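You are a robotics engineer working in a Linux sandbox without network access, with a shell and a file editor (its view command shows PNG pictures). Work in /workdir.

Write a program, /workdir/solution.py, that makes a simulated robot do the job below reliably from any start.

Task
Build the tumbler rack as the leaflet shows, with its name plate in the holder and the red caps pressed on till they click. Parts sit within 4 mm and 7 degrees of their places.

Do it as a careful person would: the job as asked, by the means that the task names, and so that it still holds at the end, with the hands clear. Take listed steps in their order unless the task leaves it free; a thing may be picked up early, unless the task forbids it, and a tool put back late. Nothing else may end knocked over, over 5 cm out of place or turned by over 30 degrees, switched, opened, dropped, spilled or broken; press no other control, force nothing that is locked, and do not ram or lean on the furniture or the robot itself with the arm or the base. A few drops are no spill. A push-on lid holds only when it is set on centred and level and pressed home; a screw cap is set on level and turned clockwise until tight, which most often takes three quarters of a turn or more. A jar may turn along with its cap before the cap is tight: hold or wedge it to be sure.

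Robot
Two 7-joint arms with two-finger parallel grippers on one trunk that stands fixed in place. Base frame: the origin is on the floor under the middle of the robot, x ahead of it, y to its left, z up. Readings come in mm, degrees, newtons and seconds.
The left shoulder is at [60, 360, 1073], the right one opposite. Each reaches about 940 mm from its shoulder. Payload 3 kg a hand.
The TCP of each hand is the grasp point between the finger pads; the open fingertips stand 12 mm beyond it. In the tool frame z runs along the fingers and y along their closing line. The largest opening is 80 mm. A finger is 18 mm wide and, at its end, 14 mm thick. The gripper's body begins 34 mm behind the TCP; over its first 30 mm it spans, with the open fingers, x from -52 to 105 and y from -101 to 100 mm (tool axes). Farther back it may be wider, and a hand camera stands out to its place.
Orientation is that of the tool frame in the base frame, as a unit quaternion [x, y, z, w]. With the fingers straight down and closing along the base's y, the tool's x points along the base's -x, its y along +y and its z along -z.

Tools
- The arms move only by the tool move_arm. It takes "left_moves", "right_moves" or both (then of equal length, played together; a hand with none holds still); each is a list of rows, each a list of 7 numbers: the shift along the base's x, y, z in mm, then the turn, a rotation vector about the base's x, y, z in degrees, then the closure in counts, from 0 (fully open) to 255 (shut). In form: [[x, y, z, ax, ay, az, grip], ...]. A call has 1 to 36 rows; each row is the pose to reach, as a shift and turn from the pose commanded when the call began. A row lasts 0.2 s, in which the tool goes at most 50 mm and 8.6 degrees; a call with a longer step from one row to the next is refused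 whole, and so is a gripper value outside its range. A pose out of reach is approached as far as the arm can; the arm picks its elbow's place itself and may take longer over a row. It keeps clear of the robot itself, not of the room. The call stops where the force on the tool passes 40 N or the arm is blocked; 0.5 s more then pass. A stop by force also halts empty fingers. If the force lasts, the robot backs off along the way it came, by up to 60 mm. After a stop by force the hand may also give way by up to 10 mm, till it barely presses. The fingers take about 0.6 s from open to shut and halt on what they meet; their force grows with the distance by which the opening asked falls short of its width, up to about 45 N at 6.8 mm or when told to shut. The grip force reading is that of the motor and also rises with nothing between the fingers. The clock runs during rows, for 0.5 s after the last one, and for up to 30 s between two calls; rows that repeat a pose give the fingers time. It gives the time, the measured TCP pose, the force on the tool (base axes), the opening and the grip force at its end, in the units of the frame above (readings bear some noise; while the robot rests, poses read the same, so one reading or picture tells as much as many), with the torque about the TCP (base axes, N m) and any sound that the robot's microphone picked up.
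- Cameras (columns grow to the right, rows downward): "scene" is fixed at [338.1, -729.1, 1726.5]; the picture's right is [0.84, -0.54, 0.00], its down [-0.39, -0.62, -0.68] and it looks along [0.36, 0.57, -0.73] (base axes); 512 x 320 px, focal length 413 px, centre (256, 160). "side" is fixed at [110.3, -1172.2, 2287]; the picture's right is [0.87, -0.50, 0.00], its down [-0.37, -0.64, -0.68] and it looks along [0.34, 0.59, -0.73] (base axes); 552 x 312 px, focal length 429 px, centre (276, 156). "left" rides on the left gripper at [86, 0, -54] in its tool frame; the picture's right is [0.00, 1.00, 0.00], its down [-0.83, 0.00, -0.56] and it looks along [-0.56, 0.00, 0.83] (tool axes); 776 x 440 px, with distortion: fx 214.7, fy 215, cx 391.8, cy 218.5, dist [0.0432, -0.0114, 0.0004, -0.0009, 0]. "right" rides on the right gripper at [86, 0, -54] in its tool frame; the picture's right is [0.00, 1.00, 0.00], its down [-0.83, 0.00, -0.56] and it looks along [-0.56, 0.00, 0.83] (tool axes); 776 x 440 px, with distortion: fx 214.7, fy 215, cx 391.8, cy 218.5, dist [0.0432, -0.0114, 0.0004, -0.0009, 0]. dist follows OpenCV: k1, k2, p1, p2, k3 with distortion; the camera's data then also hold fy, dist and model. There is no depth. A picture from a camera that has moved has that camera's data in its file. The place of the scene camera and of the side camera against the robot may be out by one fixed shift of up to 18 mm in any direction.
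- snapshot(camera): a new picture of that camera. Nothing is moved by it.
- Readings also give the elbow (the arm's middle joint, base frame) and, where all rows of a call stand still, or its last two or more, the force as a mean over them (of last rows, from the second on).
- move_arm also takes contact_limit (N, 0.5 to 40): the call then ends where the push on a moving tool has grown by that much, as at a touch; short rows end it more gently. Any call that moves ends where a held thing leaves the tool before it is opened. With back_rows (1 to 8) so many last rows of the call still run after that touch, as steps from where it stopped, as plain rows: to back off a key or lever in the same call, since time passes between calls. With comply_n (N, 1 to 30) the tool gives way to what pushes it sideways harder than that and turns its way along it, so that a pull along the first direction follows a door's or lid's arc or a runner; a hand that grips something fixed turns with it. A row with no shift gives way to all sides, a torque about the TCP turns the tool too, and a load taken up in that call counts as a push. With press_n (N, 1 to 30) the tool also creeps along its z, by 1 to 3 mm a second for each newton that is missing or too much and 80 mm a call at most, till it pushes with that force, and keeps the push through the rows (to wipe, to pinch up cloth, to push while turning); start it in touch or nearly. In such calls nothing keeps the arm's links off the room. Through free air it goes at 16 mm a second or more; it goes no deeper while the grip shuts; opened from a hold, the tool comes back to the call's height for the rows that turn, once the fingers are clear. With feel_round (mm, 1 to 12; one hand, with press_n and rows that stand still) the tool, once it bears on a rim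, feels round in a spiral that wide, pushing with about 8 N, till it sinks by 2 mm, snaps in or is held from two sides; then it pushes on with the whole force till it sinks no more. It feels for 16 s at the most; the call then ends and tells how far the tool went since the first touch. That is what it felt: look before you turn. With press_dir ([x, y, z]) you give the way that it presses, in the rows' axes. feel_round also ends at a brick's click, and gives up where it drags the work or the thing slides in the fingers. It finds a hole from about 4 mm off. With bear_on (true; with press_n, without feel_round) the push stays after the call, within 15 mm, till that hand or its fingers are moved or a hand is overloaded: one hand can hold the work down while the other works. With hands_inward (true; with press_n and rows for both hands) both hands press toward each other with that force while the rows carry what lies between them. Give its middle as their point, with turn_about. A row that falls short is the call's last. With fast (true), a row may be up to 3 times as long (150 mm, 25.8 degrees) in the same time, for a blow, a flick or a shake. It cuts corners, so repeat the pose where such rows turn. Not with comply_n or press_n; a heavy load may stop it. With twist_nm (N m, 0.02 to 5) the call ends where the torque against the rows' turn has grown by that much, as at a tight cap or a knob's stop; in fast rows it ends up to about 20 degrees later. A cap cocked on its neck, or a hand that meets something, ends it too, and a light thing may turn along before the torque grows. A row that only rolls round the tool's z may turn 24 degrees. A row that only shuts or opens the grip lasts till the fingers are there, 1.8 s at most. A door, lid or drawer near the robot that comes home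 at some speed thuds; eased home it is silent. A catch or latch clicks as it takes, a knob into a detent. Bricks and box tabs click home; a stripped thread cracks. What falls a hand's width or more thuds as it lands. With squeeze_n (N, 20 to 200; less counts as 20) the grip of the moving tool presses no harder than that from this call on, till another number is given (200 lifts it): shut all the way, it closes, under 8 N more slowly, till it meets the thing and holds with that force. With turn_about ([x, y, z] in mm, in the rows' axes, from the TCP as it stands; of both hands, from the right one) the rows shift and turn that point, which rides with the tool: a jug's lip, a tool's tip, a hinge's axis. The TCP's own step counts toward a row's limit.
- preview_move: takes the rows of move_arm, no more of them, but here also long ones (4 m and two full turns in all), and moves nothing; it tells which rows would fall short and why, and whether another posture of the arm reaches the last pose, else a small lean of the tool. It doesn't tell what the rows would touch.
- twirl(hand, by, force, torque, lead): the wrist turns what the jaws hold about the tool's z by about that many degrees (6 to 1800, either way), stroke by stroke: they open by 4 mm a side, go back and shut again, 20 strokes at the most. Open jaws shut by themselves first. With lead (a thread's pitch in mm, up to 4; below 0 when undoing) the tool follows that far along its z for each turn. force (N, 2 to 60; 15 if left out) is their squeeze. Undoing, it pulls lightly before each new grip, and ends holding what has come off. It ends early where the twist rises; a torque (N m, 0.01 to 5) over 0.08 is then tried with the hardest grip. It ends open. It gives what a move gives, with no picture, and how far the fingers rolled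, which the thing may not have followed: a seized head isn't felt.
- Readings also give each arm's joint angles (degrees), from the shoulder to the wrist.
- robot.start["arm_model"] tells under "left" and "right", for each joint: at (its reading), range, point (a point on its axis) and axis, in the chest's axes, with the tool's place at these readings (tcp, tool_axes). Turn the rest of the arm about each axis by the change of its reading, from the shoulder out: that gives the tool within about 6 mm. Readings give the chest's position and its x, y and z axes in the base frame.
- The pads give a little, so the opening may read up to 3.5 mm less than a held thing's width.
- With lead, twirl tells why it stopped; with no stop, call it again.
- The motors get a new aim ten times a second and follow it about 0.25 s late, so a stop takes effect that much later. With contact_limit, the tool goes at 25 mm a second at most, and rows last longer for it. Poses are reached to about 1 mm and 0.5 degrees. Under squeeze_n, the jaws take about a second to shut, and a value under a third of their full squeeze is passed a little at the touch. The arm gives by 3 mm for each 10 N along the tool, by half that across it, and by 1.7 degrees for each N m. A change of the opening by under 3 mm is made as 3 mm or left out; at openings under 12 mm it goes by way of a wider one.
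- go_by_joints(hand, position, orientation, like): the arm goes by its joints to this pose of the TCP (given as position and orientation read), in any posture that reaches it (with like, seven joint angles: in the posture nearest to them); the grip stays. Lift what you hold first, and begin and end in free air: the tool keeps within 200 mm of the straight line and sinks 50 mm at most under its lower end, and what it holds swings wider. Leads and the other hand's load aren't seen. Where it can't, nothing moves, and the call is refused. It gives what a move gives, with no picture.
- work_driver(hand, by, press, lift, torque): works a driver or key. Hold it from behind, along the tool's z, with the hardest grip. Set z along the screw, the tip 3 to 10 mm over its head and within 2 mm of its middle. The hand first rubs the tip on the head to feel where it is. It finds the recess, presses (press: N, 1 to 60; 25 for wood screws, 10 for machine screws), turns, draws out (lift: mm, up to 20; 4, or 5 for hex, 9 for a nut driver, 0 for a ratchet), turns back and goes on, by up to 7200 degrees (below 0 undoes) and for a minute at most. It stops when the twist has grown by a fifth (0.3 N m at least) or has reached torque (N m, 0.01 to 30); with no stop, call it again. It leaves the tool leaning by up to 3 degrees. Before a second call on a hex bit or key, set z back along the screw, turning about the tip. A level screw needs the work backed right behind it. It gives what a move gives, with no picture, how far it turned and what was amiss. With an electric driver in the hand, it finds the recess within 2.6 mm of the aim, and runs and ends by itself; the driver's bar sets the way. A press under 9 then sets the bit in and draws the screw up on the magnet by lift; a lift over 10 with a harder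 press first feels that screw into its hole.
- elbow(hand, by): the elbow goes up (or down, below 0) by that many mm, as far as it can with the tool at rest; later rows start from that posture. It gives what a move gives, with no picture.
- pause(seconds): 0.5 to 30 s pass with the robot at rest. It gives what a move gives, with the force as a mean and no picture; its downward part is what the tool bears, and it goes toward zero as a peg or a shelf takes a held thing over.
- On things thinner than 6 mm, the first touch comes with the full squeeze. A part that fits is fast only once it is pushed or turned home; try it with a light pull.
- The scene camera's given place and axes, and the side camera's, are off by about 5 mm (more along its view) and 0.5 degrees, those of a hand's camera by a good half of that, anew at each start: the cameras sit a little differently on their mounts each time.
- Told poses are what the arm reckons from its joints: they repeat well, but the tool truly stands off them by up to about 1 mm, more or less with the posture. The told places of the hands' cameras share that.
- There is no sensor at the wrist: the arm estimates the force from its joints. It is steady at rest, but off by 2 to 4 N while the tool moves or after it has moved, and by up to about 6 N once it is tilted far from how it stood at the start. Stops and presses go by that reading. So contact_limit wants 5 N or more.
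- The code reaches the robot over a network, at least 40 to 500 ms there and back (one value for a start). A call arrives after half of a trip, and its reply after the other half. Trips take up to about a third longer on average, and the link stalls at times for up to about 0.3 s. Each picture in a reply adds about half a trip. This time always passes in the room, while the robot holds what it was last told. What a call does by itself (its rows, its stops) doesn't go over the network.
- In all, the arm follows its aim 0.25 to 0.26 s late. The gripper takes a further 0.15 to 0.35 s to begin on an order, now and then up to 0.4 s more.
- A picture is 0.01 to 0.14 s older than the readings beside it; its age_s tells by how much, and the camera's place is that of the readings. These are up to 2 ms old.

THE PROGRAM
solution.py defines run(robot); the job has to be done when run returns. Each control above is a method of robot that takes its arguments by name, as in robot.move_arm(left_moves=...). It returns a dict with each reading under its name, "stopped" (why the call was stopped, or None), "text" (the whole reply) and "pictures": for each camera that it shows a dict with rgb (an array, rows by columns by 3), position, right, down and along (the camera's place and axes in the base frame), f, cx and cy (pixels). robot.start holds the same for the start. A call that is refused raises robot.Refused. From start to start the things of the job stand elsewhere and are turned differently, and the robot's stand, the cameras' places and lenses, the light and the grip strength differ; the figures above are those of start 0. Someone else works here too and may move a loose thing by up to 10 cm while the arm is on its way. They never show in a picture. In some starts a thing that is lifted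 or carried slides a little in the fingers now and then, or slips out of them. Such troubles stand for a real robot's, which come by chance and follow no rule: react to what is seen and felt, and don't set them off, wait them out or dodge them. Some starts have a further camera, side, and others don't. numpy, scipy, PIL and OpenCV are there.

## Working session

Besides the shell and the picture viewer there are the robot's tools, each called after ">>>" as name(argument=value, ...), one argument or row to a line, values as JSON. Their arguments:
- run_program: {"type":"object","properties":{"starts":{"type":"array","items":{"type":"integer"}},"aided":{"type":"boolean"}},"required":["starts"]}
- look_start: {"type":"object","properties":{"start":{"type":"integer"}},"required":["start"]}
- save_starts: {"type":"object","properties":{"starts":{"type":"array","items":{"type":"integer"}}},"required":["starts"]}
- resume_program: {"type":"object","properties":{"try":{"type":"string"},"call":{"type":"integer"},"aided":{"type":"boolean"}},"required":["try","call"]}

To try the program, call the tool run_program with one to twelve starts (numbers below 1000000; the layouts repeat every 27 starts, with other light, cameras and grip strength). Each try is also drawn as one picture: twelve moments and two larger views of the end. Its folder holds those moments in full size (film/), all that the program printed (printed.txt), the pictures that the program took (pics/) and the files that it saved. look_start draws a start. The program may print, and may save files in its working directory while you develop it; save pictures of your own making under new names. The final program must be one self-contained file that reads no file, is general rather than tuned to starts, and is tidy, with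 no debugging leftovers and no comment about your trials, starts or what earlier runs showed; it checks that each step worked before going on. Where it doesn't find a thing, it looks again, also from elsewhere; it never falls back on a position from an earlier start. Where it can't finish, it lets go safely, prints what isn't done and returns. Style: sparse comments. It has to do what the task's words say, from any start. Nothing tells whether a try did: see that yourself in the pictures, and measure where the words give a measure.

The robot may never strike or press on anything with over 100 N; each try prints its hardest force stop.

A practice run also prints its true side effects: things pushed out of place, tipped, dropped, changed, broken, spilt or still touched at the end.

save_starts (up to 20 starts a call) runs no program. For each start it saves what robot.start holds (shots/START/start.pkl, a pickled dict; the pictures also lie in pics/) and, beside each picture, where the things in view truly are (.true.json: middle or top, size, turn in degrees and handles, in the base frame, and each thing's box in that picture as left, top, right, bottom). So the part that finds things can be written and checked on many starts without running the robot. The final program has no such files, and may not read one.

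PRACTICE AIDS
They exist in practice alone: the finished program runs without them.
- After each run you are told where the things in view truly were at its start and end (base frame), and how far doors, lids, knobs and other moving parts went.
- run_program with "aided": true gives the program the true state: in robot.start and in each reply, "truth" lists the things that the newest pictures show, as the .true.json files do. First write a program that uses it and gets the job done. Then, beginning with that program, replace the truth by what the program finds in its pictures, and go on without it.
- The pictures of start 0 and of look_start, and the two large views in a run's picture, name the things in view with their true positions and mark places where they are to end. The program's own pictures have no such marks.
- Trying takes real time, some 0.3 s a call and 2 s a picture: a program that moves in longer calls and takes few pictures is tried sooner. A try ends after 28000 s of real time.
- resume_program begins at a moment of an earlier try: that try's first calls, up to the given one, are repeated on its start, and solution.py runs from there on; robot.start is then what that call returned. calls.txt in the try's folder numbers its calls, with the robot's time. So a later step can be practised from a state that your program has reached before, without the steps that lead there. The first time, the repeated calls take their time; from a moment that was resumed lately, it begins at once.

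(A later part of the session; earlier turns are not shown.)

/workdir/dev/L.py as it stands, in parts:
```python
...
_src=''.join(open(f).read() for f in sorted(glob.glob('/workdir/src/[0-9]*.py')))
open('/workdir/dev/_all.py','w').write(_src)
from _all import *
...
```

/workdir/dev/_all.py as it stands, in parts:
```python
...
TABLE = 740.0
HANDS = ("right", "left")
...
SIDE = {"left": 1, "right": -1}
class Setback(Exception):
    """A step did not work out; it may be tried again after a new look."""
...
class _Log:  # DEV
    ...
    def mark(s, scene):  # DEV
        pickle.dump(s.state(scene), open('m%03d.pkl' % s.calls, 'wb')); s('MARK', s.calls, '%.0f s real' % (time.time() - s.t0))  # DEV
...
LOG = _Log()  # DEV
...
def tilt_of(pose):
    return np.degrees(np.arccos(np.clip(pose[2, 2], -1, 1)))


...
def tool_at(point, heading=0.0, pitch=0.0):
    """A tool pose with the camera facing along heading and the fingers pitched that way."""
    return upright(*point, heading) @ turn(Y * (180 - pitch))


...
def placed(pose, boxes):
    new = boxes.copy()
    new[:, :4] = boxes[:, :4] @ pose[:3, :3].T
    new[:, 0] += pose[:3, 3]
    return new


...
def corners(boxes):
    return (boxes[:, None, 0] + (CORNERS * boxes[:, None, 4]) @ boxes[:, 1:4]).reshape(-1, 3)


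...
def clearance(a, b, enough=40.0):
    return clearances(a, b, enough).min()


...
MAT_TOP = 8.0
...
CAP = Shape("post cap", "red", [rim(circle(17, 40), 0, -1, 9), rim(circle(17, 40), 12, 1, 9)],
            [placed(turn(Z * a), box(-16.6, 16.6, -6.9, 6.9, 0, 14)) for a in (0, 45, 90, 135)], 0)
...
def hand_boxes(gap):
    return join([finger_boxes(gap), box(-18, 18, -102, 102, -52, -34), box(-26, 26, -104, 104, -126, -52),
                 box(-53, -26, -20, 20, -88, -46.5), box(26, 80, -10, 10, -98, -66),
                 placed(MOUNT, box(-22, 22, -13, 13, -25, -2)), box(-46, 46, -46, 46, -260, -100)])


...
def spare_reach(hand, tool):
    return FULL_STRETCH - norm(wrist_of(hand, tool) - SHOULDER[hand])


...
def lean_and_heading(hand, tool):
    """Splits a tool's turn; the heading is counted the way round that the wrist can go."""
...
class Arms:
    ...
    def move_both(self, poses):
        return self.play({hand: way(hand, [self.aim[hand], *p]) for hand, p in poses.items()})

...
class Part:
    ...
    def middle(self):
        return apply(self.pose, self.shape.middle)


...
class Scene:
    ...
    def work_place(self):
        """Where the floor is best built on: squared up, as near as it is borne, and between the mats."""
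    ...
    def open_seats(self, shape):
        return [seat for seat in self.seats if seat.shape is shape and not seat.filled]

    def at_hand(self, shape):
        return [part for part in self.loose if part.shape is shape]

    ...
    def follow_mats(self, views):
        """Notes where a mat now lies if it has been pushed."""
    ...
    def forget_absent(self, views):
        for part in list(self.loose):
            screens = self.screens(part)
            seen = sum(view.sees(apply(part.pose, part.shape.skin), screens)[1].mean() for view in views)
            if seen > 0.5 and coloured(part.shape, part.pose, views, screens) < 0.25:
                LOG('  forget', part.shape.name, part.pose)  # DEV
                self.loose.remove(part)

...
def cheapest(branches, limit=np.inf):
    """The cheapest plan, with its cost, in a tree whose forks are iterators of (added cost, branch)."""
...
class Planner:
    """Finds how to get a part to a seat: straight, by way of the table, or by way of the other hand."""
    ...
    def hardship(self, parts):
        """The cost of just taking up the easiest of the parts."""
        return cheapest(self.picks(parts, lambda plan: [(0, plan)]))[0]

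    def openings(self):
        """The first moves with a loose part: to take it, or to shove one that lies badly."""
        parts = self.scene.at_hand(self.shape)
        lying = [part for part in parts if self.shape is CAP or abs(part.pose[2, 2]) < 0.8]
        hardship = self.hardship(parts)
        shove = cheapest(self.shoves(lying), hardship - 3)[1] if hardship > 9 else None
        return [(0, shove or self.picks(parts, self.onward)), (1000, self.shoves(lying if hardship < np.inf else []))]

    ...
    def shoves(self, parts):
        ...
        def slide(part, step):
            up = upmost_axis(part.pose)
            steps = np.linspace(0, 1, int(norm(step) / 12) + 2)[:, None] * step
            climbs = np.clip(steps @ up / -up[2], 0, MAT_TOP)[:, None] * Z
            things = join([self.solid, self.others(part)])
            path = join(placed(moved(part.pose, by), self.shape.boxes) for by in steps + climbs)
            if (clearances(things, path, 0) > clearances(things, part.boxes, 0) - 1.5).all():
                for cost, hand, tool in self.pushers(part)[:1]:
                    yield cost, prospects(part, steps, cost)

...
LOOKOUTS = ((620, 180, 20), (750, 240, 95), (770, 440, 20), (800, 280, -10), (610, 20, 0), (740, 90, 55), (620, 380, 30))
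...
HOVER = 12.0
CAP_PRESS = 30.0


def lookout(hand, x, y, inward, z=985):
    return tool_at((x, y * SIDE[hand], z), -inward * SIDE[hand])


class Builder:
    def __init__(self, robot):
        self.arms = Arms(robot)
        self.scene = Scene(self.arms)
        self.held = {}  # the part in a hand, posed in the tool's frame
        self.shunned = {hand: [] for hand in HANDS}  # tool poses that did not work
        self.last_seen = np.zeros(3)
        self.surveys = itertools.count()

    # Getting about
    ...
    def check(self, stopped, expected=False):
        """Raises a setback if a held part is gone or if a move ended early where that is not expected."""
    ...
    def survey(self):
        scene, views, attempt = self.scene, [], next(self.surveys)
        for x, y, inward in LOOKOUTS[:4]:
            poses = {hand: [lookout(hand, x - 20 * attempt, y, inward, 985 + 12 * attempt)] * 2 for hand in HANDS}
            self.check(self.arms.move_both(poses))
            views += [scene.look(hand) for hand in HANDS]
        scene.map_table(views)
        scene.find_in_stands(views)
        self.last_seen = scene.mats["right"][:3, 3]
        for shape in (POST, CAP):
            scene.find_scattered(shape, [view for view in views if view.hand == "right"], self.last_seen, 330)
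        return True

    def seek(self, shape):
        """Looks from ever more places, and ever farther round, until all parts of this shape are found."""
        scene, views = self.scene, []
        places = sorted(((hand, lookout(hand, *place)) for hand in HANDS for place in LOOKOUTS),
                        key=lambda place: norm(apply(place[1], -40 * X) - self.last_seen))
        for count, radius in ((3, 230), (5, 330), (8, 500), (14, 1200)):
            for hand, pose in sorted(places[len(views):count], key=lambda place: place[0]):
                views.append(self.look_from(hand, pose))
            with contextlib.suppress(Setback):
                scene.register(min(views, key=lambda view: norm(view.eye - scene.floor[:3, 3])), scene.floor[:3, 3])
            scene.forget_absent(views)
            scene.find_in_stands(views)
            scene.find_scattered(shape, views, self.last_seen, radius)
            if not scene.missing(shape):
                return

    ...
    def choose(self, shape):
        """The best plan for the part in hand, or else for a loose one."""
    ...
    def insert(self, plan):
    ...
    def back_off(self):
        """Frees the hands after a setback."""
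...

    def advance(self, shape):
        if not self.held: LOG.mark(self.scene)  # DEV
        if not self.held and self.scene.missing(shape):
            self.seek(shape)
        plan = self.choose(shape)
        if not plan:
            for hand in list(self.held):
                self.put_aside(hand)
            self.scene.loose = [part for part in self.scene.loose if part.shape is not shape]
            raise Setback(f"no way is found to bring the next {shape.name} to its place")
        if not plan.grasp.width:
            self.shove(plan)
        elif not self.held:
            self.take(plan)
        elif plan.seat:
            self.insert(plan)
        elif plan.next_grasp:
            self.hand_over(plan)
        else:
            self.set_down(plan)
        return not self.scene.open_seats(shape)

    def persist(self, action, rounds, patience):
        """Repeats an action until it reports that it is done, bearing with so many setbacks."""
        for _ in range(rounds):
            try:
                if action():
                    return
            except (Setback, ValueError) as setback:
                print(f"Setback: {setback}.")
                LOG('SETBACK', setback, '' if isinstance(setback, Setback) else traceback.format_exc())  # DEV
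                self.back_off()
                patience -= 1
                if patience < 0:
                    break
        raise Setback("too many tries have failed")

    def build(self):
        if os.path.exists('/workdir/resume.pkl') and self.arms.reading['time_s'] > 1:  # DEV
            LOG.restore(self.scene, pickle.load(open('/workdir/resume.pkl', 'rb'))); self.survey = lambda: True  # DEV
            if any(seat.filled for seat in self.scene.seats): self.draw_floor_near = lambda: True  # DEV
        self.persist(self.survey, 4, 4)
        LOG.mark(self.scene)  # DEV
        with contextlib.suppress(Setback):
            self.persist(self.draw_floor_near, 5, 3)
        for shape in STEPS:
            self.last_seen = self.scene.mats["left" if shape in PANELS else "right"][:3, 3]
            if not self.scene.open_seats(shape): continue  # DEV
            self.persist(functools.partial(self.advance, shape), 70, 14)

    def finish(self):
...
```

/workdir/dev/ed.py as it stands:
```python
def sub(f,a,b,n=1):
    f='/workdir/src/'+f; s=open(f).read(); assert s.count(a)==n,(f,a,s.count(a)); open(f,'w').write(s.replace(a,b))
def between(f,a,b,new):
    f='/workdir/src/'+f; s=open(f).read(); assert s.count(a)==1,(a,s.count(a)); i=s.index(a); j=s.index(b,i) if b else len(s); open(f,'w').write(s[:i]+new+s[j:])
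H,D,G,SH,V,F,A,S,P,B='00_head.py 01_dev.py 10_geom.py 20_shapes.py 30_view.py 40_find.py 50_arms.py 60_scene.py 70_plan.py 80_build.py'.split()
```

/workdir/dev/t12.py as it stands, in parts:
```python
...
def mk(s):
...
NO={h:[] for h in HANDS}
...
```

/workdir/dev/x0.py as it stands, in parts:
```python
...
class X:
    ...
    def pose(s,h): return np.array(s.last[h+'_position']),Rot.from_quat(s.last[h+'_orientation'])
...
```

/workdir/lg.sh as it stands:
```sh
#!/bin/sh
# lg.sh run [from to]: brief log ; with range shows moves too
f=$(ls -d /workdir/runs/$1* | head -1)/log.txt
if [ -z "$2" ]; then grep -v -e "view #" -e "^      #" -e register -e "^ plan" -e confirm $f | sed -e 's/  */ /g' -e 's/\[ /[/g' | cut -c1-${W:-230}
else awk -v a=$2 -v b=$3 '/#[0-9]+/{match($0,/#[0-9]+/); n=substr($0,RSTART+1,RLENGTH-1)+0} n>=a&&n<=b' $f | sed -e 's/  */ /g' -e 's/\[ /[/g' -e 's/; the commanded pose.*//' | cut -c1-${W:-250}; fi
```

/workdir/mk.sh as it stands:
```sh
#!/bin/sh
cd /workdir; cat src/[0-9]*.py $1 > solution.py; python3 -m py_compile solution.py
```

```bash
cd /workdir && cat dev/t28.py; cat dev/t12.py | head -40; cat > /tmp/e.py <<'E'
import sys; sys.path.insert(0,'/workdir/dev')
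from ed import *
sub(B,"""            scene.forget_absent(views)
""","""            scene.follow_mats(views)
            scene.forget_absent(views)
""")
sub(B,"""def lookout(hand, x, y, inward, z=985):
    return tool_at((x, y * SIDE[hand], z), -inward * SIDE[hand])
""","""def lookout(hand, x, y, inward, attempt):
    return tool_at((x - 20 * (attempt % 4), y * SIDE[hand], 985 + 12 * (attempt % 3)), -inward * SIDE[hand])
""")
sub(B,"""        self.surveys = itertools.count()
""","""        self.searches = 0  # fruitless ones in a row
""")
sub(B,"""        scene, views, attempt = self.scene, [], next(self.surveys)
        for x, y, inward in LOOKOUTS[:4]:
            poses = {hand: [lookout(hand, x - 20 * attempt, y, inward, 985 + 12 * attempt)] * 2 for hand in HANDS}
            self.check(self.arms.move_both(poses))
""","""        scene, views, attempt = self.scene, [], next(self.searches)
        for place in LOOKOUTS[:4]:
            self.check(self.arms.move_both({hand: [lookout(hand, *place, attempt)] * 2 for hand in HANDS}))
""")
sub(B,"""        self.searches = 0  # fruitless ones in a row
""","""        self.searches = itertools.count()
""")
sub(B,"""        scene, views = self.scene, []
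        places = sorted(((hand, lookout(hand, *place)) for hand""","""        scene, views, attempt = self.scene, [], next(self.searches)
        places = sorted(((hand, lookout(hand, *place, attempt)) for hand""")
between(B,"    def persist(self","    def build(self)",'''    def persist(self, action, rounds):
        """Repeats an action until it reports that it is done, unless one setback keeps coming back."""
        setbacks = collections.Counter()
        for _ in range(rounds):
            try:
                if action():
                    return
            except (Setback, ValueError) as setback:
                print(f"Setback: {setback}.")
                LOG('SETBACK', setback, '' if isinstance(setback, Setback) else traceback.format_exc())  # DEV
                self.back_off()
                setbacks[str(setback)] += 1
                if setbacks[str(setback)] > PATIENCE:
                    break
        raise Setback("too many tries have failed")

''')
sub(B,"self.persist(self.survey, 4, 4)","self.persist(self.survey, 4)")
sub(B,"self.persist(self.draw_floor_near, 5, 3)","self.persist(self.draw_floor_near, 5)")
sub(B,"shape), 70, 14)","shape), 80)")
sub(B,"CAP_PRESS = 30.0\n","CAP_PRESS = 30.0\nPATIENCE = 4\n")
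sub(P,"""            climbs = np.clip(steps @ up / -up[2], 0, MAT_TOP)[:, None] * Z
""","""            underside = corners(part.boxes)[:, 2].max() - abs(up @ part.pose[:3, :3]) @ self.shape.size - TABLE
            climbs = np.clip(steps @ up / -up[2], 0, MAT_TOP * (underside > MAT_TOP + 1))[:, None] * Z
""")
E
python3 /tmp/e.py && ./mk.sh
```

```text
from t12 import *
for s in [int(a) for a in sys.argv[1:]]:
    sc=mk(s); sc.floor=sc.work_place()
    for q in sc.seats[:-1]: q.filled=True
    caps=sc.at_hand(CAP)
    for c in caps:
        if c.middle[0]<900 and tilt_of(c.pose)<5: continue
        sc.loose=[c]; t=time.time(); P=Planner(sc,CAP,NO)
        cost,p=cheapest(P.picks([c],lambda p:[(12*(not from_above(p.grasp)),p)]))
        o='L%d %s t%.0f pick %.1f'%(s,c.middle[:2].round(),tilt_of(c.pose),cost)
        if p: T=c.pose@p.grasp.pose; o+=' %s r%.0f clr %.1f %.1f'%(lean_and_heading(p.hand,T)[[0,1,3]].round(),spare_reach(p.hand,T),clearance(placed(T,hand_boxes(p.grasp.opening)),P.others(c)),clearance(placed(T,hand_boxes(p.grasp.opening)),P.solid))
        if cost>4:
            cost,p=cheapest(P.shoves([c])); o+=' | %d pushers shove %.1f'%(len(P.pushers(c)),cost)
            if p: T=c.pose@p.grasp.pose; o+=' to %s %s r%.0f clr %.1f'%(p.target[:2,3].round(),lean_and_heading(p.hand,T)[[0,1,3]].round(),spare_reach(p.hand,T),clearance(placed(T,hand_boxes(0)),P.others(c)))
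        print(o,'%.0fs'%(time.time()-t),flush=True)
from L import *
SH={q.name:q for q in (POST,CAP,PLATE)+PANELS}
def refresh(sc):
    return sc
def mk(s):
    sc=Scene(None)
    if s in SURV:
        d=pickle.load(open('scene%d.pkl'%s,'rb')); sc.__dict__.update(d); sc.loose=[Part(SH[n],p) for n,p in d['loose']]; return refresh(sc)
    if s==15: return refresh(mark('009_start15',11))
    if glob.glob('/workdir/runs/020_start%d/'%s): return refresh(mark('020_start%d'%s,12))
    T=truth(s); f=[t for t in T if t['name']=='rack floor'][0]; sc.floor=upright(*f['centre'][:2],740,f['yaw']+90)@shift(7)
    sc.loose=[Part(SH[x['name']],upright(*x['centre'][:2],x['foot_top_z'][0]+(6 if x['tilt']>5 else 0),x['yaw'])) for x in T if x is not f]
    pl=[p for p in sc.loose if p.shape is PLATE][0]; sc.mats['right']=pl.pose@turn(Z*180)@inv(PLATE_SLOT)
    P=[p for p in sc.loose if p.shape in PANELS]; m=np.mean([p.middle for p in P],0); sc.mats['left']=upright(m[0],m[1],740,yaw_of(P[0].pose))
    sh=50*round((pl.middle[1]+285)/50); sc.corner=shift(540,-500+sh,740)
    sc.ground = join([placed(sc.corner, box(0, 800, 0, 1250, -60, 0))]+ [placed(mat, MAT.boxes) for mat in sc.mats.values()])
    sc.fixtures = join([placed(sc.mats["left"], COMBS),placed(sc.mats["right"], NESTS), placed(sc.corner, FURNITURE)])
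    return sc
def why(sc,q):
    R=[]
    for g in grasps(q.shape):
        for h in HANDS:
            T=q.pose@g.pose; r=spare_reach(h,T)
            if r<-25 or abs(wrist_angles(h,T)[1])>156: continue
            B=placed(T,hand_boxes(g.opening)); O=join([sc.ground,sc.screens(q)]); c=clearance(B,O)
            R.append((min(c,(r-5)/3),c,r,g,B,O,T))
    for _,c,r,g,B,O,T in sorted(R,key=lambda x:-x[0])[:2]:
        print('     why clear %.1f reach %.0f pitch %.0f open %d'%(c,r,np.degrees(np.arcsin(-g.pose[2,0])),g.opening),T[:3,2],[(i,j) for i in range(len(B)) for j in range(len(O)) if clearance(B[i:i+1],O[j:j+1])<.5])
NO={h:[] for h in HANDS}
if __name__=='__main__':
  t=time.time(); print([len(grasps(s)) for s in SH.values()],time.time()-t)
  for s in [int(a) for a in sys.argv[1:]]:
    sc=mk(s); sc.floor=sc.work_place(); t=time.time(); out=[]
    for sh in (PLATE,POST,*PANELS,CAP):
        out.append('|')
        while any(p.shape is sh for p in sc.loose):
            P=Planner(sc,sh,NO); cost,p=cheapest(P.picks([q for q in sc.loose if q.shape is sh],P.onward))
            if p is None and len(out)<40:
                cost,p=cheapest(P.shoves(sc.at_hand(sh)))
                if p: out.append('SHOVE%s->%s:%.0f'%(p.part.middle[:2].round(),p.target[:2,3].round(),cost)); p.part.pose=p.target; continue
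```

```bash
cd /workdir && cat > /tmp/e.py <<'E'
import sys; sys.path.insert(0,'/workdir/dev')
from ed import *
sub(B,"""    def advance(self, shape):
        if not self.held: LOG.mark(self.scene)  # DEV
""","""    def advance(self, shape, wanted):
        \"\"\"Takes one step with a part of this shape; true once fewer than wanted are left to fit.\"\"\"
        if not self.held: LOG.mark(self.scene)  # DEV
""")
sub(B,"""            self.seek(shape)
        plan = self.choose(shape)
""","""            self.seek(shape)
        if len(self.scene.open_seats(shape)) < wanted:
            return True
        plan = self.choose(shape)
""")
sub(B,"        return not self.scene.open_seats(shape)\n","        return len(self.scene.open_seats(shape)) < wanted\n")
sub(B,"""            if not self.scene.open_seats(shape): continue  # DEV
            self.persist(functools.partial(self.advance, shape), 80)
""","""            while wanted := len(self.scene.open_seats(shape)):
                self.persist(functools.partial(self.advance, shape, wanted), 40)
""")
E
python3 /tmp/e.py && ./mk.sh; cat > dev/t33.py <<'E'
from t12 import *
for s in [int(a) for a in sys.argv[1:]]:
    try: sc=mk(s)
    except Exception as e: print(s,e); continue
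    sc.floor=sc.work_place()
    for q in sc.seats[:-1]: q.filled=True
    caps=sc.at_hand(CAP)
    for c in caps:
        if c.middle[0]<900 and tilt_of(c.pose)<5: continue
        sc.loose=[c]; t=time.time(); P=Planner(sc,CAP,NO)
        h=P.hardship([c])
        if h<6: continue
        cost,p=cheapest(P.openings())
        o='L%d %s t%.0f hard %.1f'%(s,c.middle[:2].round(),tilt_of(c.pose),h)
        if p: T=c.pose@p.grasp.pose; o+=' %s %s r%.0f clr %.1f'%('PICK%s'%p.grasp.pose[:3,3] if p.grasp.width else 'SHOVE to %s'%(p.target[:2,3]-c.pose[:2,3]).round(),lean_and_heading(p.hand,T)[[0,1,3]].round(),spare_reach(p.hand,T),clearance(placed(T,hand_boxes(p.grasp.opening)),P.others(c)))
        print(o,'%.0fs'%(time.time()-t),flush=True)
E
cd dev; sed -i 's/sc.__dict__.update(d); sc.loose/d.pop("ground",0); d.pop("fixtures",0); sc.__dict__.update(d); sc.loose/; /^    sc.ground = /d; /^    sc.fixtures = /d' t12.py; (python3 t33.py 0 1 2 3 4 5 6 7 8 9 10 11 12 > /tmp/a.txt 2>&1 &) ; python3 t33.py 13 14 15 16 17 18 19 20 21 22 23 24 25 26 > /tmp/b.txt 2>&1; sleep 20; cat /tmp/a.txt /tmp/b.txt
```

```text
L1 [ 920. -391.] t0 hard 9.2 PICK[-3.38  0.91 16.8 ] [-19. -30. 148.] r17 clr 3.0 2s
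L4 [ 929. -298.] t0 hard 6.2 PICK[-3.5   0.   16.64] [ -0. -28.  -0.] r7 clr 18.0 0s
L5 [ 941. -378.] t11 hard 12.8 PICK[-6.5   0.   16.62] [ -0. -34. 181.] r7 clr 4.5 0s
L10 [ 937. -424.] t15 hard 13.1 SHOVE to [-19.   5.] [-19. -33. 150.] r12 clr 14.6 1s
L12 [ 923. -377.] t17 hard inf SHOVE to [-17.  10.] [-15. -27.  90.] r13 clr 9.8 4s
L18 [ 912. -443.] t0 hard 7.0 PICK[ 0.   0.  16.8] [-25. -25. 135.] r12 clr 6.7 0s
L19 [ 929. -365.] t0 hard inf SHOVE to [-35.   0.] [-19. -33. 105.] r9 clr 13.2 3s
L20 [ 930. -331.] t19 hard inf SHOVE to [-17.  10.] [-19. -33. 150.] r10 clr 10.9 2s
L21 [ 924. -413.] t26 hard inf SHOVE to [-14.  14.] [-19. -33. 105.] r14 clr 16.9 3s
L23 [ 934. -438.] t15 hard 12.1 SHOVE to [-20.   0.] [ -0. -38.   0.] r13 clr 20.0 1s
L25 [ 914. -487.] t0 hard inf SHOVE to [-35.   0.] [-15. -27.  90.] r8 clr 3.1 2s
```

>>> run_program(
  starts=[59,39,52,53],
)

```text
start 59: the program ran to its end; ended at 803 s after 476 calls; force stops 0; side effects: none; picture: runs/023_start59/film.png
truly, at the start (base frame, mm): rack floor middle [775.0, -25.0, 752.0], turned -90.0 degrees; corner post middle [826.0, -220.0, 801.0], turned -4.0 degrees; corner post middle [816.0, -479.0, 793.0], turned -59.0 degrees; corner post middle [955.0, -463.0, 793.0], turned 86.0 degrees; corner post middle [773.0, -426.0, 801.0], turned -92.0 degrees; rack wall middle [779.0, 402.0, 788.0], turned 1.0 degrees; rack wall middle [779.0, 371.0, 788.0], turned 1.0 degrees; rack wall middle [780.0, 340.0, 788.0], turned 1.0 degrees; rack wall middle [781.0, 309.0, 788.0], turned 1.0 degrees; lower divider middle [781.0, 278.0, 787.0], turned 1.0 degrees; upper divider middle [782.0, 216.0, 787.0], turned 1.0 degrees; lower divider middle [782.0, 247.0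, 787.0], turned 1.0 degrees; upper divider middle [783.0, 185.0, 787.0], turned 1.0 degrees; name plate middle [685.0, -335.0, 773.0], turned -90.0 degrees; post cap middle [824.0, -281.0, 755.0], turned 85.0 degrees; post cap middle [774.0, -369.0, 755.0], turned 159.0 degrees
truly, at the end (base frame, mm): rack floor middle [706.0, -4.0, 752.0], turned -88.0 degrees; corner post middle [826.0, -220.0, 801.0], turned -4.0 degrees; corner post middle [816.0, -479.0, 793.0], turned -59.0 degrees; corner post middle [955.0, -463.0, 793.0], turned 86.0 degrees; corner post middle [599.0, 196.0, 793.0], turned -88.0 degrees; rack wall middle [779.0, 402.0, 788.0], turned 1.0 degrees; rack wall middle [779.0, 371.0, 788.0], turned 1.0 degrees; rack wall middle [780.0, 340.0, 788.0], turned 1.0 degrees; rack wall middle [781.0, 309.0, 788.0], turned 1.0 degrees; lower divider middle [781.0, 278.0, 787.0], turned 1.0 degrees; upper divider middle [782.0, 216.0, 787.0], turned 1.0 degrees; lower divider middle [782.0, 247.0, 787.0], turned 1.0 degrees; upper divider middle [783.0, 185.0, 787.0], turned 1.0 degrees; name plate middle [552.0, -10.0, 765.0], turned -88.0 degrees; post cap middle [824.0, -281.0, 755.0], turned 85.0 degrees; post cap middle [774.0, -369.0, 755.0], turned 159.0 degrees
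Setback: the name plate is not in its place.
Setback: the name plate is not in its place.
Setback: the rack is not seen.
Giving up: too many tries have failed.
Not fitted: 4 x corner post, 4 x rack wall, 2 x lower divider, 2 x upper divider, 4 x post cap

start 39: the program ran to its end; ended at 1080 s after 557 calls; force stops 0; side effects: none; picture: runs/023_start39/film.png
truly, at the start (base frame, mm): rack floor middle [771.0, 72.0, 752.0], turned -81.0 degrees; corner post middle [811.0, -155.0, 801.0], turned 129.0 degrees; corner post middle [838.0, -387.0, 793.0], turned -51.0 degrees; corner post middle [766.0, -397.0, 793.0], turned -61.0 degrees; corner post middle [824.0, -296.0, 801.0], turned 41.0 degrees; rack wall middle [769.0, 505.0, 788.0], turned 0.0 degrees; rack wall middle [769.0, 474.0, 788.0], turned 0.0 degrees; rack wall middle [769.0, 443.0, 788.0], turned 0.0 degrees; rack wall middle [769.0, 412.0, 788.0], turned 0.0 degrees; lower divider middle [769.0, 381.0, 787.0], turned 0.0 degrees; upper divider middle [769.0, 319.0, 787.0], turned 0.0 degrees; lower divider middle [769.0, 350.0, 787.0], turned 0.0 degrees; upper divider middle [769.0, 288.0, 787.0], turned 0.0 degrees; name plate middle [685.0, -235.0, 773.0], turned -90.0 degrees; post cap middle [922.0, -266.0, 755.0], turned -92.0 degrees; post cap middle [762.0, -251.0, 755.0], turned 177.0 degrees
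truly, at the end (base frame, mm): rack floor middle [717.0, 128.0, 752.0], turned -95.0 degrees; corner post middle [853.0, -100.0, 759.0], turned 92.0 degrees; corner post middle [838.0, -387.0, 793.0], turned -51.0 degrees; corner post middle [766.0, -397.0, 793.0], turned -61.0 degrees; corner post middle [823.0, -295.0, 801.0], turned 41.0 degrees; rack wall middle [772.0, 509.0, 788.0], turned -1.0 degrees; rack wall middle [771.0, 478.0, 788.0], turned -1.0 degrees; rack wall middle [770.0, 447.0, 788.0], turned -1.0 degrees; rack wall middle [770.0, 416.0, 788.0], turned -1.0 degrees; lower divider middle [770.0, 385.0, 787.0], turned -1.0 degrees; upper divider middle [768.0, 323.0, 787.0], turned -1.0 degrees; lower divider middle [769.0, 354.0, 787.0], turned -1.0 degrees; upper divider middle [768.0, 292.0, 787.0], turned -1.0 degrees; name plate middle [674.0, -268.0, 773.0], turned 22.0 degrees; post cap middle [921.0, -266.0, 755.0], turned -93.0 degrees; post cap middle [710.0, -295.0, 755.0], turned -176.0 degrees
Setback: the name plate slipped out.
Setback: the name plate slipped out.
Setback: the name plate slipped out.
Giving up: too many tries have failed.
Not fitted: 1 x name plate, 4 x corner post, 4 x rack wall, 2 x lower divider, 2 x upper divider, 4 x post cap

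start 52: the program ran to its end; ended at 634 s after 393 calls; force stops 0; side effects: none; picture: runs/023_start52/film.png
truly, at the start (base frame, mm): rack floor middle [773.0, -35.0, 752.0], turned -98.0 degrees; corner post middle [865.0, -242.0, 803.0], turned -90.0 degrees; corner post middle [918.0, -379.0, 801.0], turned 156.0 degrees; corner post middle [865.0, -366.0, 803.0], turned -90.0 degrees; corner post middle [773.0, -299.0, 801.0], turned 42.0 degrees; rack wall middle [794.0, 409.0, 788.0], turned -4.0 degrees; rack wall middle [792.0, 378.0, 788.0], turned -4.0 degrees; rack wall middle [790.0, 347.0, 788.0], turned -4.0 degrees; rack wall middle [787.0, 316.0, 788.0], turned -4.0 degrees; lower divider middle [785.0, 285.0, 787.0], turned -4.0 degrees; upper divider middle [781.0, 224.0, 787.0], turned -4.0 degrees; lower divider middle [783.0, 254.0, 787.0], turned -4.0 degrees; upper divider middle [778.0, 193.0, 787.0], turned -4.0 degrees; name plate middle [685.0, -335.0, 773.0], turned -90.0 degrees; post cap middle [775.0, -242.0, 755.0], turned -90.0 degrees; post cap middle [914.0, -487.0, 747.0], turned -74.0 degrees
truly, at the end (base frame, mm): rack floor middle [702.0, -5.0, 752.0], turned -94.0 degrees; corner post middle [599.0, 120.0, 800.0], turned -93.0 degrees; corner post middle [584.0, -116.0, 800.0], turned 175.0 degrees; corner post middle [820.0, -131.0, 800.0], turned -94.0 degrees; corner post middle [834.0, 105.0, 800.0], turned 87.0 degrees; rack wall middle [827.0, -13.0, 804.0], turned -93.0 degrees; rack wall middle [717.0, 113.0, 804.0], turned -4.0 degrees; rack wall middle [592.0, 3.0, 804.0], turned -93.0 degrees; rack wall middle [703.0, -124.0, 804.0], turned -4.0 degrees; lower divider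 middle [749.0, -8.0, 803.0], turned -93.0 degrees; upper divider middle [707.0, -45.0, 803.0], turned -4.0 degrees; lower divider middle [670.0, -3.0, 803.0], turned -93.0 degrees; upper divider middle [712.0, 33.0, 803.0], turned -4.0 degrees; name plate middle [567.0, 4.0, 771.0], turned -93.0 degrees; post cap middle [834.0, 105.0, 852.0], turned -65.0 degrees; post cap middle [584.0, -116.0, 852.0], turned -78.0 degrees
Setback: the post cap slipped out.
The rack is built.

start 53: the program ran to its end; ended at 628 s after 352 calls; force stops 0; side effects: none; picture: runs/023_start53/film.png
truly, at the start (base frame, mm): rack floor middle [775.0, 25.0, 752.0], turned -90.0 degrees; corner post middle [865.0, -192.0, 803.0], turned -90.0 degrees; corner post middle [958.0, -359.0, 793.0], turned -76.0 degrees; corner post middle [865.0, -316.0, 803.0], turned -90.0 degrees; corner post middle [803.0, -322.0, 801.0], turned 126.0 degrees; rack wall middle [781.0, 449.0, 788.0], turned -4.0 degrees; rack wall middle [779.0, 418.0, 788.0], turned -4.0 degrees; rack wall middle [777.0, 388.0, 788.0], turned -4.0 degrees; rack wall middle [775.0, 357.0, 788.0], turned -4.0 degrees; lower divider middle [773.0, 326.0, 787.0], turned -4.0 degrees; upper divider middle [769.0, 264.0, 787.0], turned -4.0 degrees; lower divider middle [771.0, 295.0, 787.0], turned -4.0 degrees; upper divider middle [767.0, 233.0, 787.0], turned -4.0 degrees; name plate middle [685.0, -285.0, 773.0], turned -90.0 degrees; post cap middle [800.0, -169.0, 755.0], turned -72.0 degrees; post cap middle [775.0, -254.0, 755.0], turned -90.0 degrees
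truly, at the end (base frame, mm): rack floor middle [698.0, 3.0, 752.0], turned -89.0 degrees; corner post middle [585.0, 119.0, 800.0], turned -89.0 degrees; corner post middle [589.0, -117.0, 800.0], turned 1.0 degrees; corner post middle [825.0, -113.0, 800.0], turned -90.0 degrees; corner post middle [822.0, 123.0, 800.0], turned -180.0 degrees; rack wall middle [705.0, 122.0, 804.0], turned 1.0 degrees; rack wall middle [588.0, 1.0, 804.0], turned -89.0 degrees; rack wall middle [708.0, -114.0, 804.0], turned 1.0 degrees; rack wall middle [824.0, 6.0, 804.0], turned -89.0 degrees; lower divider middle [667.0, 3.0, 803.0], turned -89.0 degrees; upper divider middle [706.0, -36.0, 803.0], turned 1.0 degrees; lower divider middle [745.0, 4.0, 803.0], turned -89.0 degrees; upper divider middle [705.0, 42.0, 803.0], turned 1.0 degrees; name plate middle [563.0, 1.0, 771.0], turned -89.0 degrees; post cap middle [589.0, -117.0, 852.0], turned -71.0 degrees; post cap middle [825.0, -113.0, 852.0], turned -92.0 degrees
The rack is built.
```

```bash
cd /workdir; ./lg.sh 023_start59 | sed -n '21,75p' | cut -c1-210
```

```text
 found post cap [939.6 -378.4 746.3] yaw 1.3 tilt 8.3 0.84 108 0.80 0
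MARK 12 80 s real
floor off [-86.2 24.9 0. 0. 0. 0. ]
floor off [2.2 4.2 0. 0. 0. -1.9]
MARK 19 138 s real
PLAN name plate right 0.81 from [685.1 -334.7 748.4] yaw 90.0 tilt 0.1 to [551.9 -8.8 746. ] yaw 91.9 tilt 0.0 seat grasp [0. 0. 42.] (5, 21) [-0. 0. 0. 90.] [0. 0. -0. 92.] 176.10 197.04
 still 0.77 slid 0.79
 held 0.79 [78.8 80. ] 165 [-0.8 -0.2 -0.6 0.2 -1. 0. ] [0.4 0.3 0.4 0.3 0.6 0.4] [-0. 0. 0. 0. -0. -0.]
 lowered [-0.2 0.1 -3. 0. 0.2 -0.4]
 seated 0.80 free 0.96 [-0.9 0.2 -6.4 -0.2 0.1 -0.6]
 inspect name plate 0.96 74 0.50 [-0.9 0.3 -6.4 -0.2 0.1 -0.6]
 seated 0.54 free 0.87 [-1.7 0.1 -6.1 0.1 0. -0.7]
 inspect name plate 0.87 158 0.50 [-1.7 0. -6.1 0.1 0. -0.7]
SETBACK the name plate is not in its place 
MARK 43 220 s real
PLAN name plate right 0.75 from [550.9 -9.4 739.9] yaw 91.2 tilt 0.1 to [552.6 -9.4 746. ] yaw 91.9 tilt 0.0 seat grasp [0. 0. 42.] (5, 21) [0. 0. -0. 91.] [0. 0. -0. 92.] 197.43 196.81
 still 0.81 slid 0.84
 held 0.84 [87.6 77.7] 163 [2. 0.1 -1.2 -0.1 0.2 -0.1] [0.4 0.3 0.3 0.3 0.4 0.4] [-0.2 0.1 0.1 0.2 -0. -0.1]
 lowered [-0.2 0.2 -3.1 0. 0.2 -0.3]
 seated 0.73 free 0.95 [-0.1 0.5 -12.1 -2. 0.2 -0.5]
 inspect name plate 0.95 70 0.50 [0. 1.4 -12.1 -2. 0.2 -0.5]
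 seated 0.51 free 0.88 [-1. -0.4 -6.4 -0.2 -0.1 -0.6]
 inspect name plate 0.88 158 0.50 [-1. -0.4 -6.4 -0.2 -0.1 -0.6]
SETBACK the name plate is not in its place 
MARK 67 296 s real
PLAN name plate right 0.75 from [551.7 -9.7 739.6] yaw 91.3 tilt 0.2 to [552.7 -9.2 746. ] yaw 91.9 tilt 0.0 seat grasp [0. 0. 42.] (5, 21) [-0. -0. 0. 91.] [0. 0. -0. 92.] 196.76 196.68
 still 0.79 slid 0.79
 held 0.79 [78.5 78.9] 165 [1. -0.1 -1.4 0. -0.3 -0. ] [0.4 0.3 0.3 0.3 0.4 0.4] [-0.1 0. 0.1 0.1 -0. -0.1]
 lowered [-0.1 -0.5 -3.2 -0.1 -0.1 0.1]
 seated 0.85 free 0.95 [0.1 -0.3 -6.4 0.8 0.1 0.1]
 inspect name plate 0.85 80 0.50 [0.1 -0.2 -0.1 0. -0.1 0.2]
MARK 88 367 s real
PLAN corner post right 3.83 from [773. -426.1 748.4] yaw 178.1 tilt 0.2 to [807.6 118. 746. ] yaw -178.1 tilt 0.0 seat grasp [0. 0. 82.] (28, 50) [-2. -50. 0. -2.] [2. -50. 0. 2.] 188.04 15.75
 still 0.68 slid 0.68
 held 0.68 [67.8] 74 [-0.2 -0. 0.6 -0.2 -0.1 0. ] [0.5 0.3 0.3 0.2 1. 0.7] [0. -0. -0.]
 lowered [0.6 0.4 18. 0.1 -0.2 0.2]
SETBACK the rack is not seen 
 still 0.67 slid 0.67
 held 0.67 [66.6] 74 [-0.1 -0. -0. 0.1 0.3 -0. ] [0.5 0.3 0.3 0.2 1. 0.6] [0. -0. 0.]
 still 0.62 slid 0.62
 held 0.62 [54. 69.1] 149 [-0.4 -0. 0.3 0.1 -0. 0.2] [0.4 0.3 0.4 0.2 0.7 0.6] [0.2 0.1 0. -0.2 -0.1 -0. ]
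 lowered [0.3 0.5 18.4 0.2 -0. 0. ]
 still 0.70 slid 0.71
 held 0.70 [69.7] 74 [0.7 0. -0.2 -0.1 -0. -0.3] [0.5 0.3 0.3 0.2 1. 0.7] [0. -0. -0.]
 lowered [0.8 -0.4 0.1 -0. -0.1 -0.4]
MARK 132 564 s real
PLAN corner post left 1.74 from [693.2 -3.7 764. ] yaw -148.4 tilt 0.0 to [807.8 117.6 746. ] yaw -88.4 tilt 0.0 seat grasp [0. 0. 82.] (28, 50) [-9. -5. 0. -58.] [0. -10. 0. 2.] 106.32 51.44
 still 0.73 slid 0.73
 held 0.73 [65.8 82. ] 220 [0.1 0.1 0.5 0. 0. -0. ] [0.3 0.3 0.3 0.2 0.3 0.6] [0. -0. -0.1 -0. 0.1 0.1]
 lowered [0.6 -0.2 18.4 0. 0.1 -0.1]
 still 0.72 slid 0.72
 held 0.72 [63.7 81.3] 220 [0.2 0.1 -0.2 -0.1 -0.1 -0.1] [0.4 0.3 0.3 0.2 0.3 0.6] [0. 0. 0. 0. -0. -0.]
 lowered [-0. 0.2 18.3 -0.2 0.1 0.4]
 still 0.84 slid 0.84
 held 0.84 [84.1] 100 [0.1 -0.1 -0. 0.1 0.2 0.2] [0.5 0.3 0.3 0.2 0.3 0.7] [0. 0. -0.]
```

View /workdir/runs/023_start59/film.png

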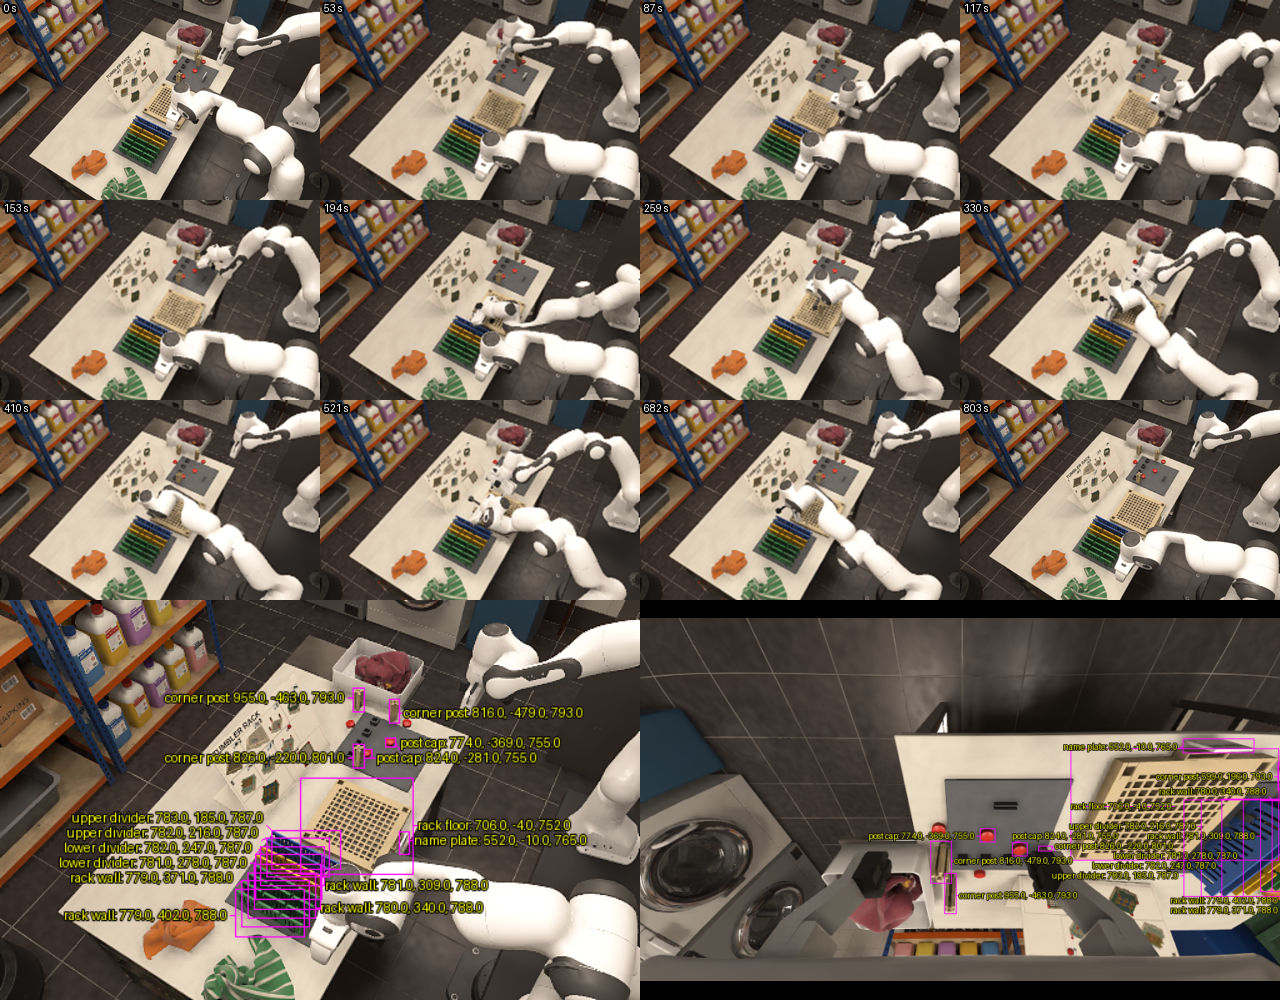

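```bash
cd /workdir; W=220 ./lg.sh 023_start59 12 20; echo; grep register runs/023_start59/log.txt | sed -e 's/  */ /g' | cut -c1-90 | head -24; echo; for r in 52 53; do grep register runs/023_start$r/log.txt | awk '{printf "%s ", $3}'; echo; done
```

```text
 view #12 left
holder [5.1 1.2 0. 0.4]
calib [-0.7 2. 0.2 -0.1 -0.1 0.2 0.1 -1.4 0.6 0.1 -0. 0.1 782.2 -24.9 740. -0. ] 0.94
mat [781.2 294. 740. ] yaw 1.1 tilt 0.0 0.58
mat [774.8 -334.6 740. ] yaw -0.0 tilt 0.0 0.79
 found upper divider [783.5 184.8 747.6] yaw 1.2 tilt 0.1 0.83 538 0.87 0
 found upper divider [783.1 215.9 747.7] yaw 1.1 tilt 0.1 0.85 551 0.63 0
 found lower divider [782.6 247. 747.9] yaw 1.0 tilt 0.1 0.82 611 0.86 0
 found lower divider [782. 278. 747.8] yaw 1.0 tilt 0.0 0.86 575 0.83 0
 found rack wall [781.2 309.2 748.4] yaw 1.1 tilt 0.1 0.81 560 0.85 0
 found rack wall [780.5 339.9 748.6] yaw 1.1 tilt 0.2 0.79 575 0.96 0
 found rack wall [779.9 371.1 748.5] yaw 1.1 tilt 0.1 0.81 487 0.93 0
 found rack wall [779.1 402.7 748.4] yaw 1.2 tilt 0.3 0.80 420 0.95 0
 found name plate [685.1 -334.7 748.4] yaw 90.0 tilt 0.1 0.89 266 0.50 0
 found corner post [773. -426.1 748.4] yaw 178.1 tilt 0.2 0.83 538 1.00 0
 found corner post [826.3 -220. 748. ] yaw -94.6 tilt 0.1 0.82 672 1.00 0
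 found corner post [955.2 -463.2 740.1] yaw -93.6 tilt 0.1 0.86 416 0.99 0
 found corner post [816.1 -478.9 740.3] yaw -148.6 tilt 0.1 0.79 409 0.98 0
 found post cap [774.1 -368.9 748.4] yaw -1.7 tilt 0.1 0.86 142 0.99 0
 found post cap [824.2 -280.8 748.3] yaw 1.1 tilt 0.0 0.86 153 0.98 0
 found post cap [761.1 -486.8 740.4] yaw 3.9 tilt 0.1 0.79 98 0.93 0
 found post cap [939.6 -378.4 746.3] yaw 1.3 tilt 8.3 0.84 108 0.80 0
MARK 12 80 s real
floor off [-86.2 24.9 0. 0. 0. 0. ]
 #13 t41 l 10 [742.9 -24.9 886. ] [-0. -0. -0.] err [0.1 -0.3 0.5 -0.1 0.1 -0.1] F [0.6 -0.3 0.3] gap 68.00 q [29 58 2 56 -1 66 30] 
 view #14 left
 register left 0.83 0.62 657 [0.1 0.1 0.3 -0. 0.1 -0. ]
 #15 t43 l 4 [743. -24.8 786. ] [-0. -0. -0.] err [-0.4 0.3 -0.2 -0.1 0.1 -0. ] F [0.9 0.7 0.4] gap 68.00 q [29 67 1 53 -1 59 30] 
 #16 t45 l 1 [743. -24.8 772. ] [-0. -0. -0.] err [-0.3 0.6 4.9 -0.1 0.1 -0. ] F [0.2 -0.3 1.8] gap 68.00 q [29 69 1 52 -1 59 30] {'contact_limit': 6} stopped in row 1 (left hand): the force on the tool changed by as muc
 #17 t48 l 14 [653.5 0.9 776.9] [0. -0. 0.] err [2.4 -1.2 -0.1 -0.1 -0.3 -0.2] F [3.9 -2.8 7.7] gap 67.80 q [30 49 1 90 -2 41 32] {'press_n': 10, 'press_dir': [0, 0, -1]} 
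 #18 t49 l 3 [655.9 -0.3 893.4] [-0. -0. -0.] err [-2.7 0.9 -5.7 -0. 0.1 0.1] F [0.4 -1.8 1.1] gap 68.00 q [30 37 2 93 -1 50 32] 
 view #19 left
 register left 0.68 0.62 660 [-2.2 -4.2 -0. -0. 0.1 1.9]
floor off [2.2 4.2 0. 0. 0. -1.9]
MARK 19 138 s real
PLAN name plate right 0.81 from [685.1 -334.7 748.4] yaw 90.0 tilt 0.1 to [551.9 -8.8 746. ] yaw 91.9 tilt 0.0 seat grasp [0. 0. 42.] (5, 21) [-0. 0. 0. 90.] [0. 0. -0. 92.] 176.10 197.04
 #20 t53 l 15 [540. 430. 1010.] [0. -0. 0.] err [0.4 -0.3 0.7 0.3 -0.1 0.2] F [-0.2 -1.5 -0.7] gap 68.00 q [5 -6 -13 136 -2 51 -6] 

 register left 0.83 0.62 657 [ 0.1 0.1 0.3 -0. 0.1 -0. ]
 register left 0.68 0.62 660 [-2.2 -4.2 -0. -0. 0.1 1.9]
 register left 0.70 0.62 692 [ 0.6 -0.7 0.2 -0.1 -0.1 0.1]
 register right 0.81 0.62 465 [-1. 0.7 0.5 0. -0. -0.1]
 register right 0.76 0.62 585 [ 0.3 -0.2 0.6 -0.1 -0. -0.1]
 register left 0.74 0.62 665 [ 1. -0.4 0.1 -0.1 -0.1 0.1]
 register left 0.69 0.62 692 [ 0. -0.3 0.9 -0.1 -0.2 0. ]
 register right 0.81 0.62 466 [-1.1 1.1 0.6 -0. -0. 0. ]
 register right 0.77 0.62 567 [-0.1 -0. 0.4 -0.1 0. -0. ]
 register left 0.74 0.62 664 [ 1.4 -0.7 0.3 -0.1 -0.1 -0. ]
 register left 0.70 0.62 692 [ 0.1 -0.3 0.3 -0.1 -0.1 0. ]
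 register right 0.81 0.62 465 [-0.8 0.7 0.5 0. -0. -0.1]
 register right 0.77 0.62 579 [-0.1 0.3 0.6 0. -0. 0. ]
 register right 0.58 0.45 75 [-0.4 0.3 0.1 0. 0. -0.1]
 register left 0.56 0.61 288 [21.1 0.7 0.7 -0.1 -0. 0.3]
 register left 0.58 0.58 279 [ 2. -3. -3.8 -0.5 -1.2 -0.2]
 register right 0.57 0.43 79 [-1.4 2.5 0.1 -0. 0. 0.1]
 register right 0.68 0.62 680 [ 0.9 -0.3 0.2 0. 0. 0.2]
 register left 0.70 0.62 239 [ 0.4 -0.2 -0. -0.1 0. 0. ]
 register right 0.80 0.62 606 [-1.6 0.2 0.2 0.1 0.1 -0. ]
 register left 0.64 0.62 588 [ 1.5 -0.3 -0.1 -0.1 -0.1 0.1]
 register right 0.69 0.62 671 [-0.4 0.3 0.4 0. 0. 0. ]
 register left 0.60 0.42 147 [ 0.1 0.5 0.2 -0. 0. -0.2]
 register right 0.79 0.62 607 [-1.3 -0.4 0.3 0.1 0.1 0.1]

0.83 0.85 0.64 0.87 0.85 0.64  0.78 0.82 0.88 0.89 0.88 0.85 0.88 0.88 0.87 0.81 0.85 0.84 0.83 0.86 0.84 0.75 0.79 0.80 0.78 0.78 0.78 0.77 0.73 0.72 0.76 0.66 0.68 0.78 0.68 0.71  0.79 0.74 0.69 0.77 0.76 
0.80 0.64 0.82 0.90 0.87 0.71  0.85 0.85 0.83 0.82 0.86 0.84 0.79 0.79 0.76 0.75 0.76 0.74 0.72 0.74 0.76 0.74 0.71 0.72 0.68 0.72 0.74 0.70 0.65 0.67 0.63 0.62 0.63 0.69 0.67 0.63 0.64 0.63 0.62 0.66 0.69 
```

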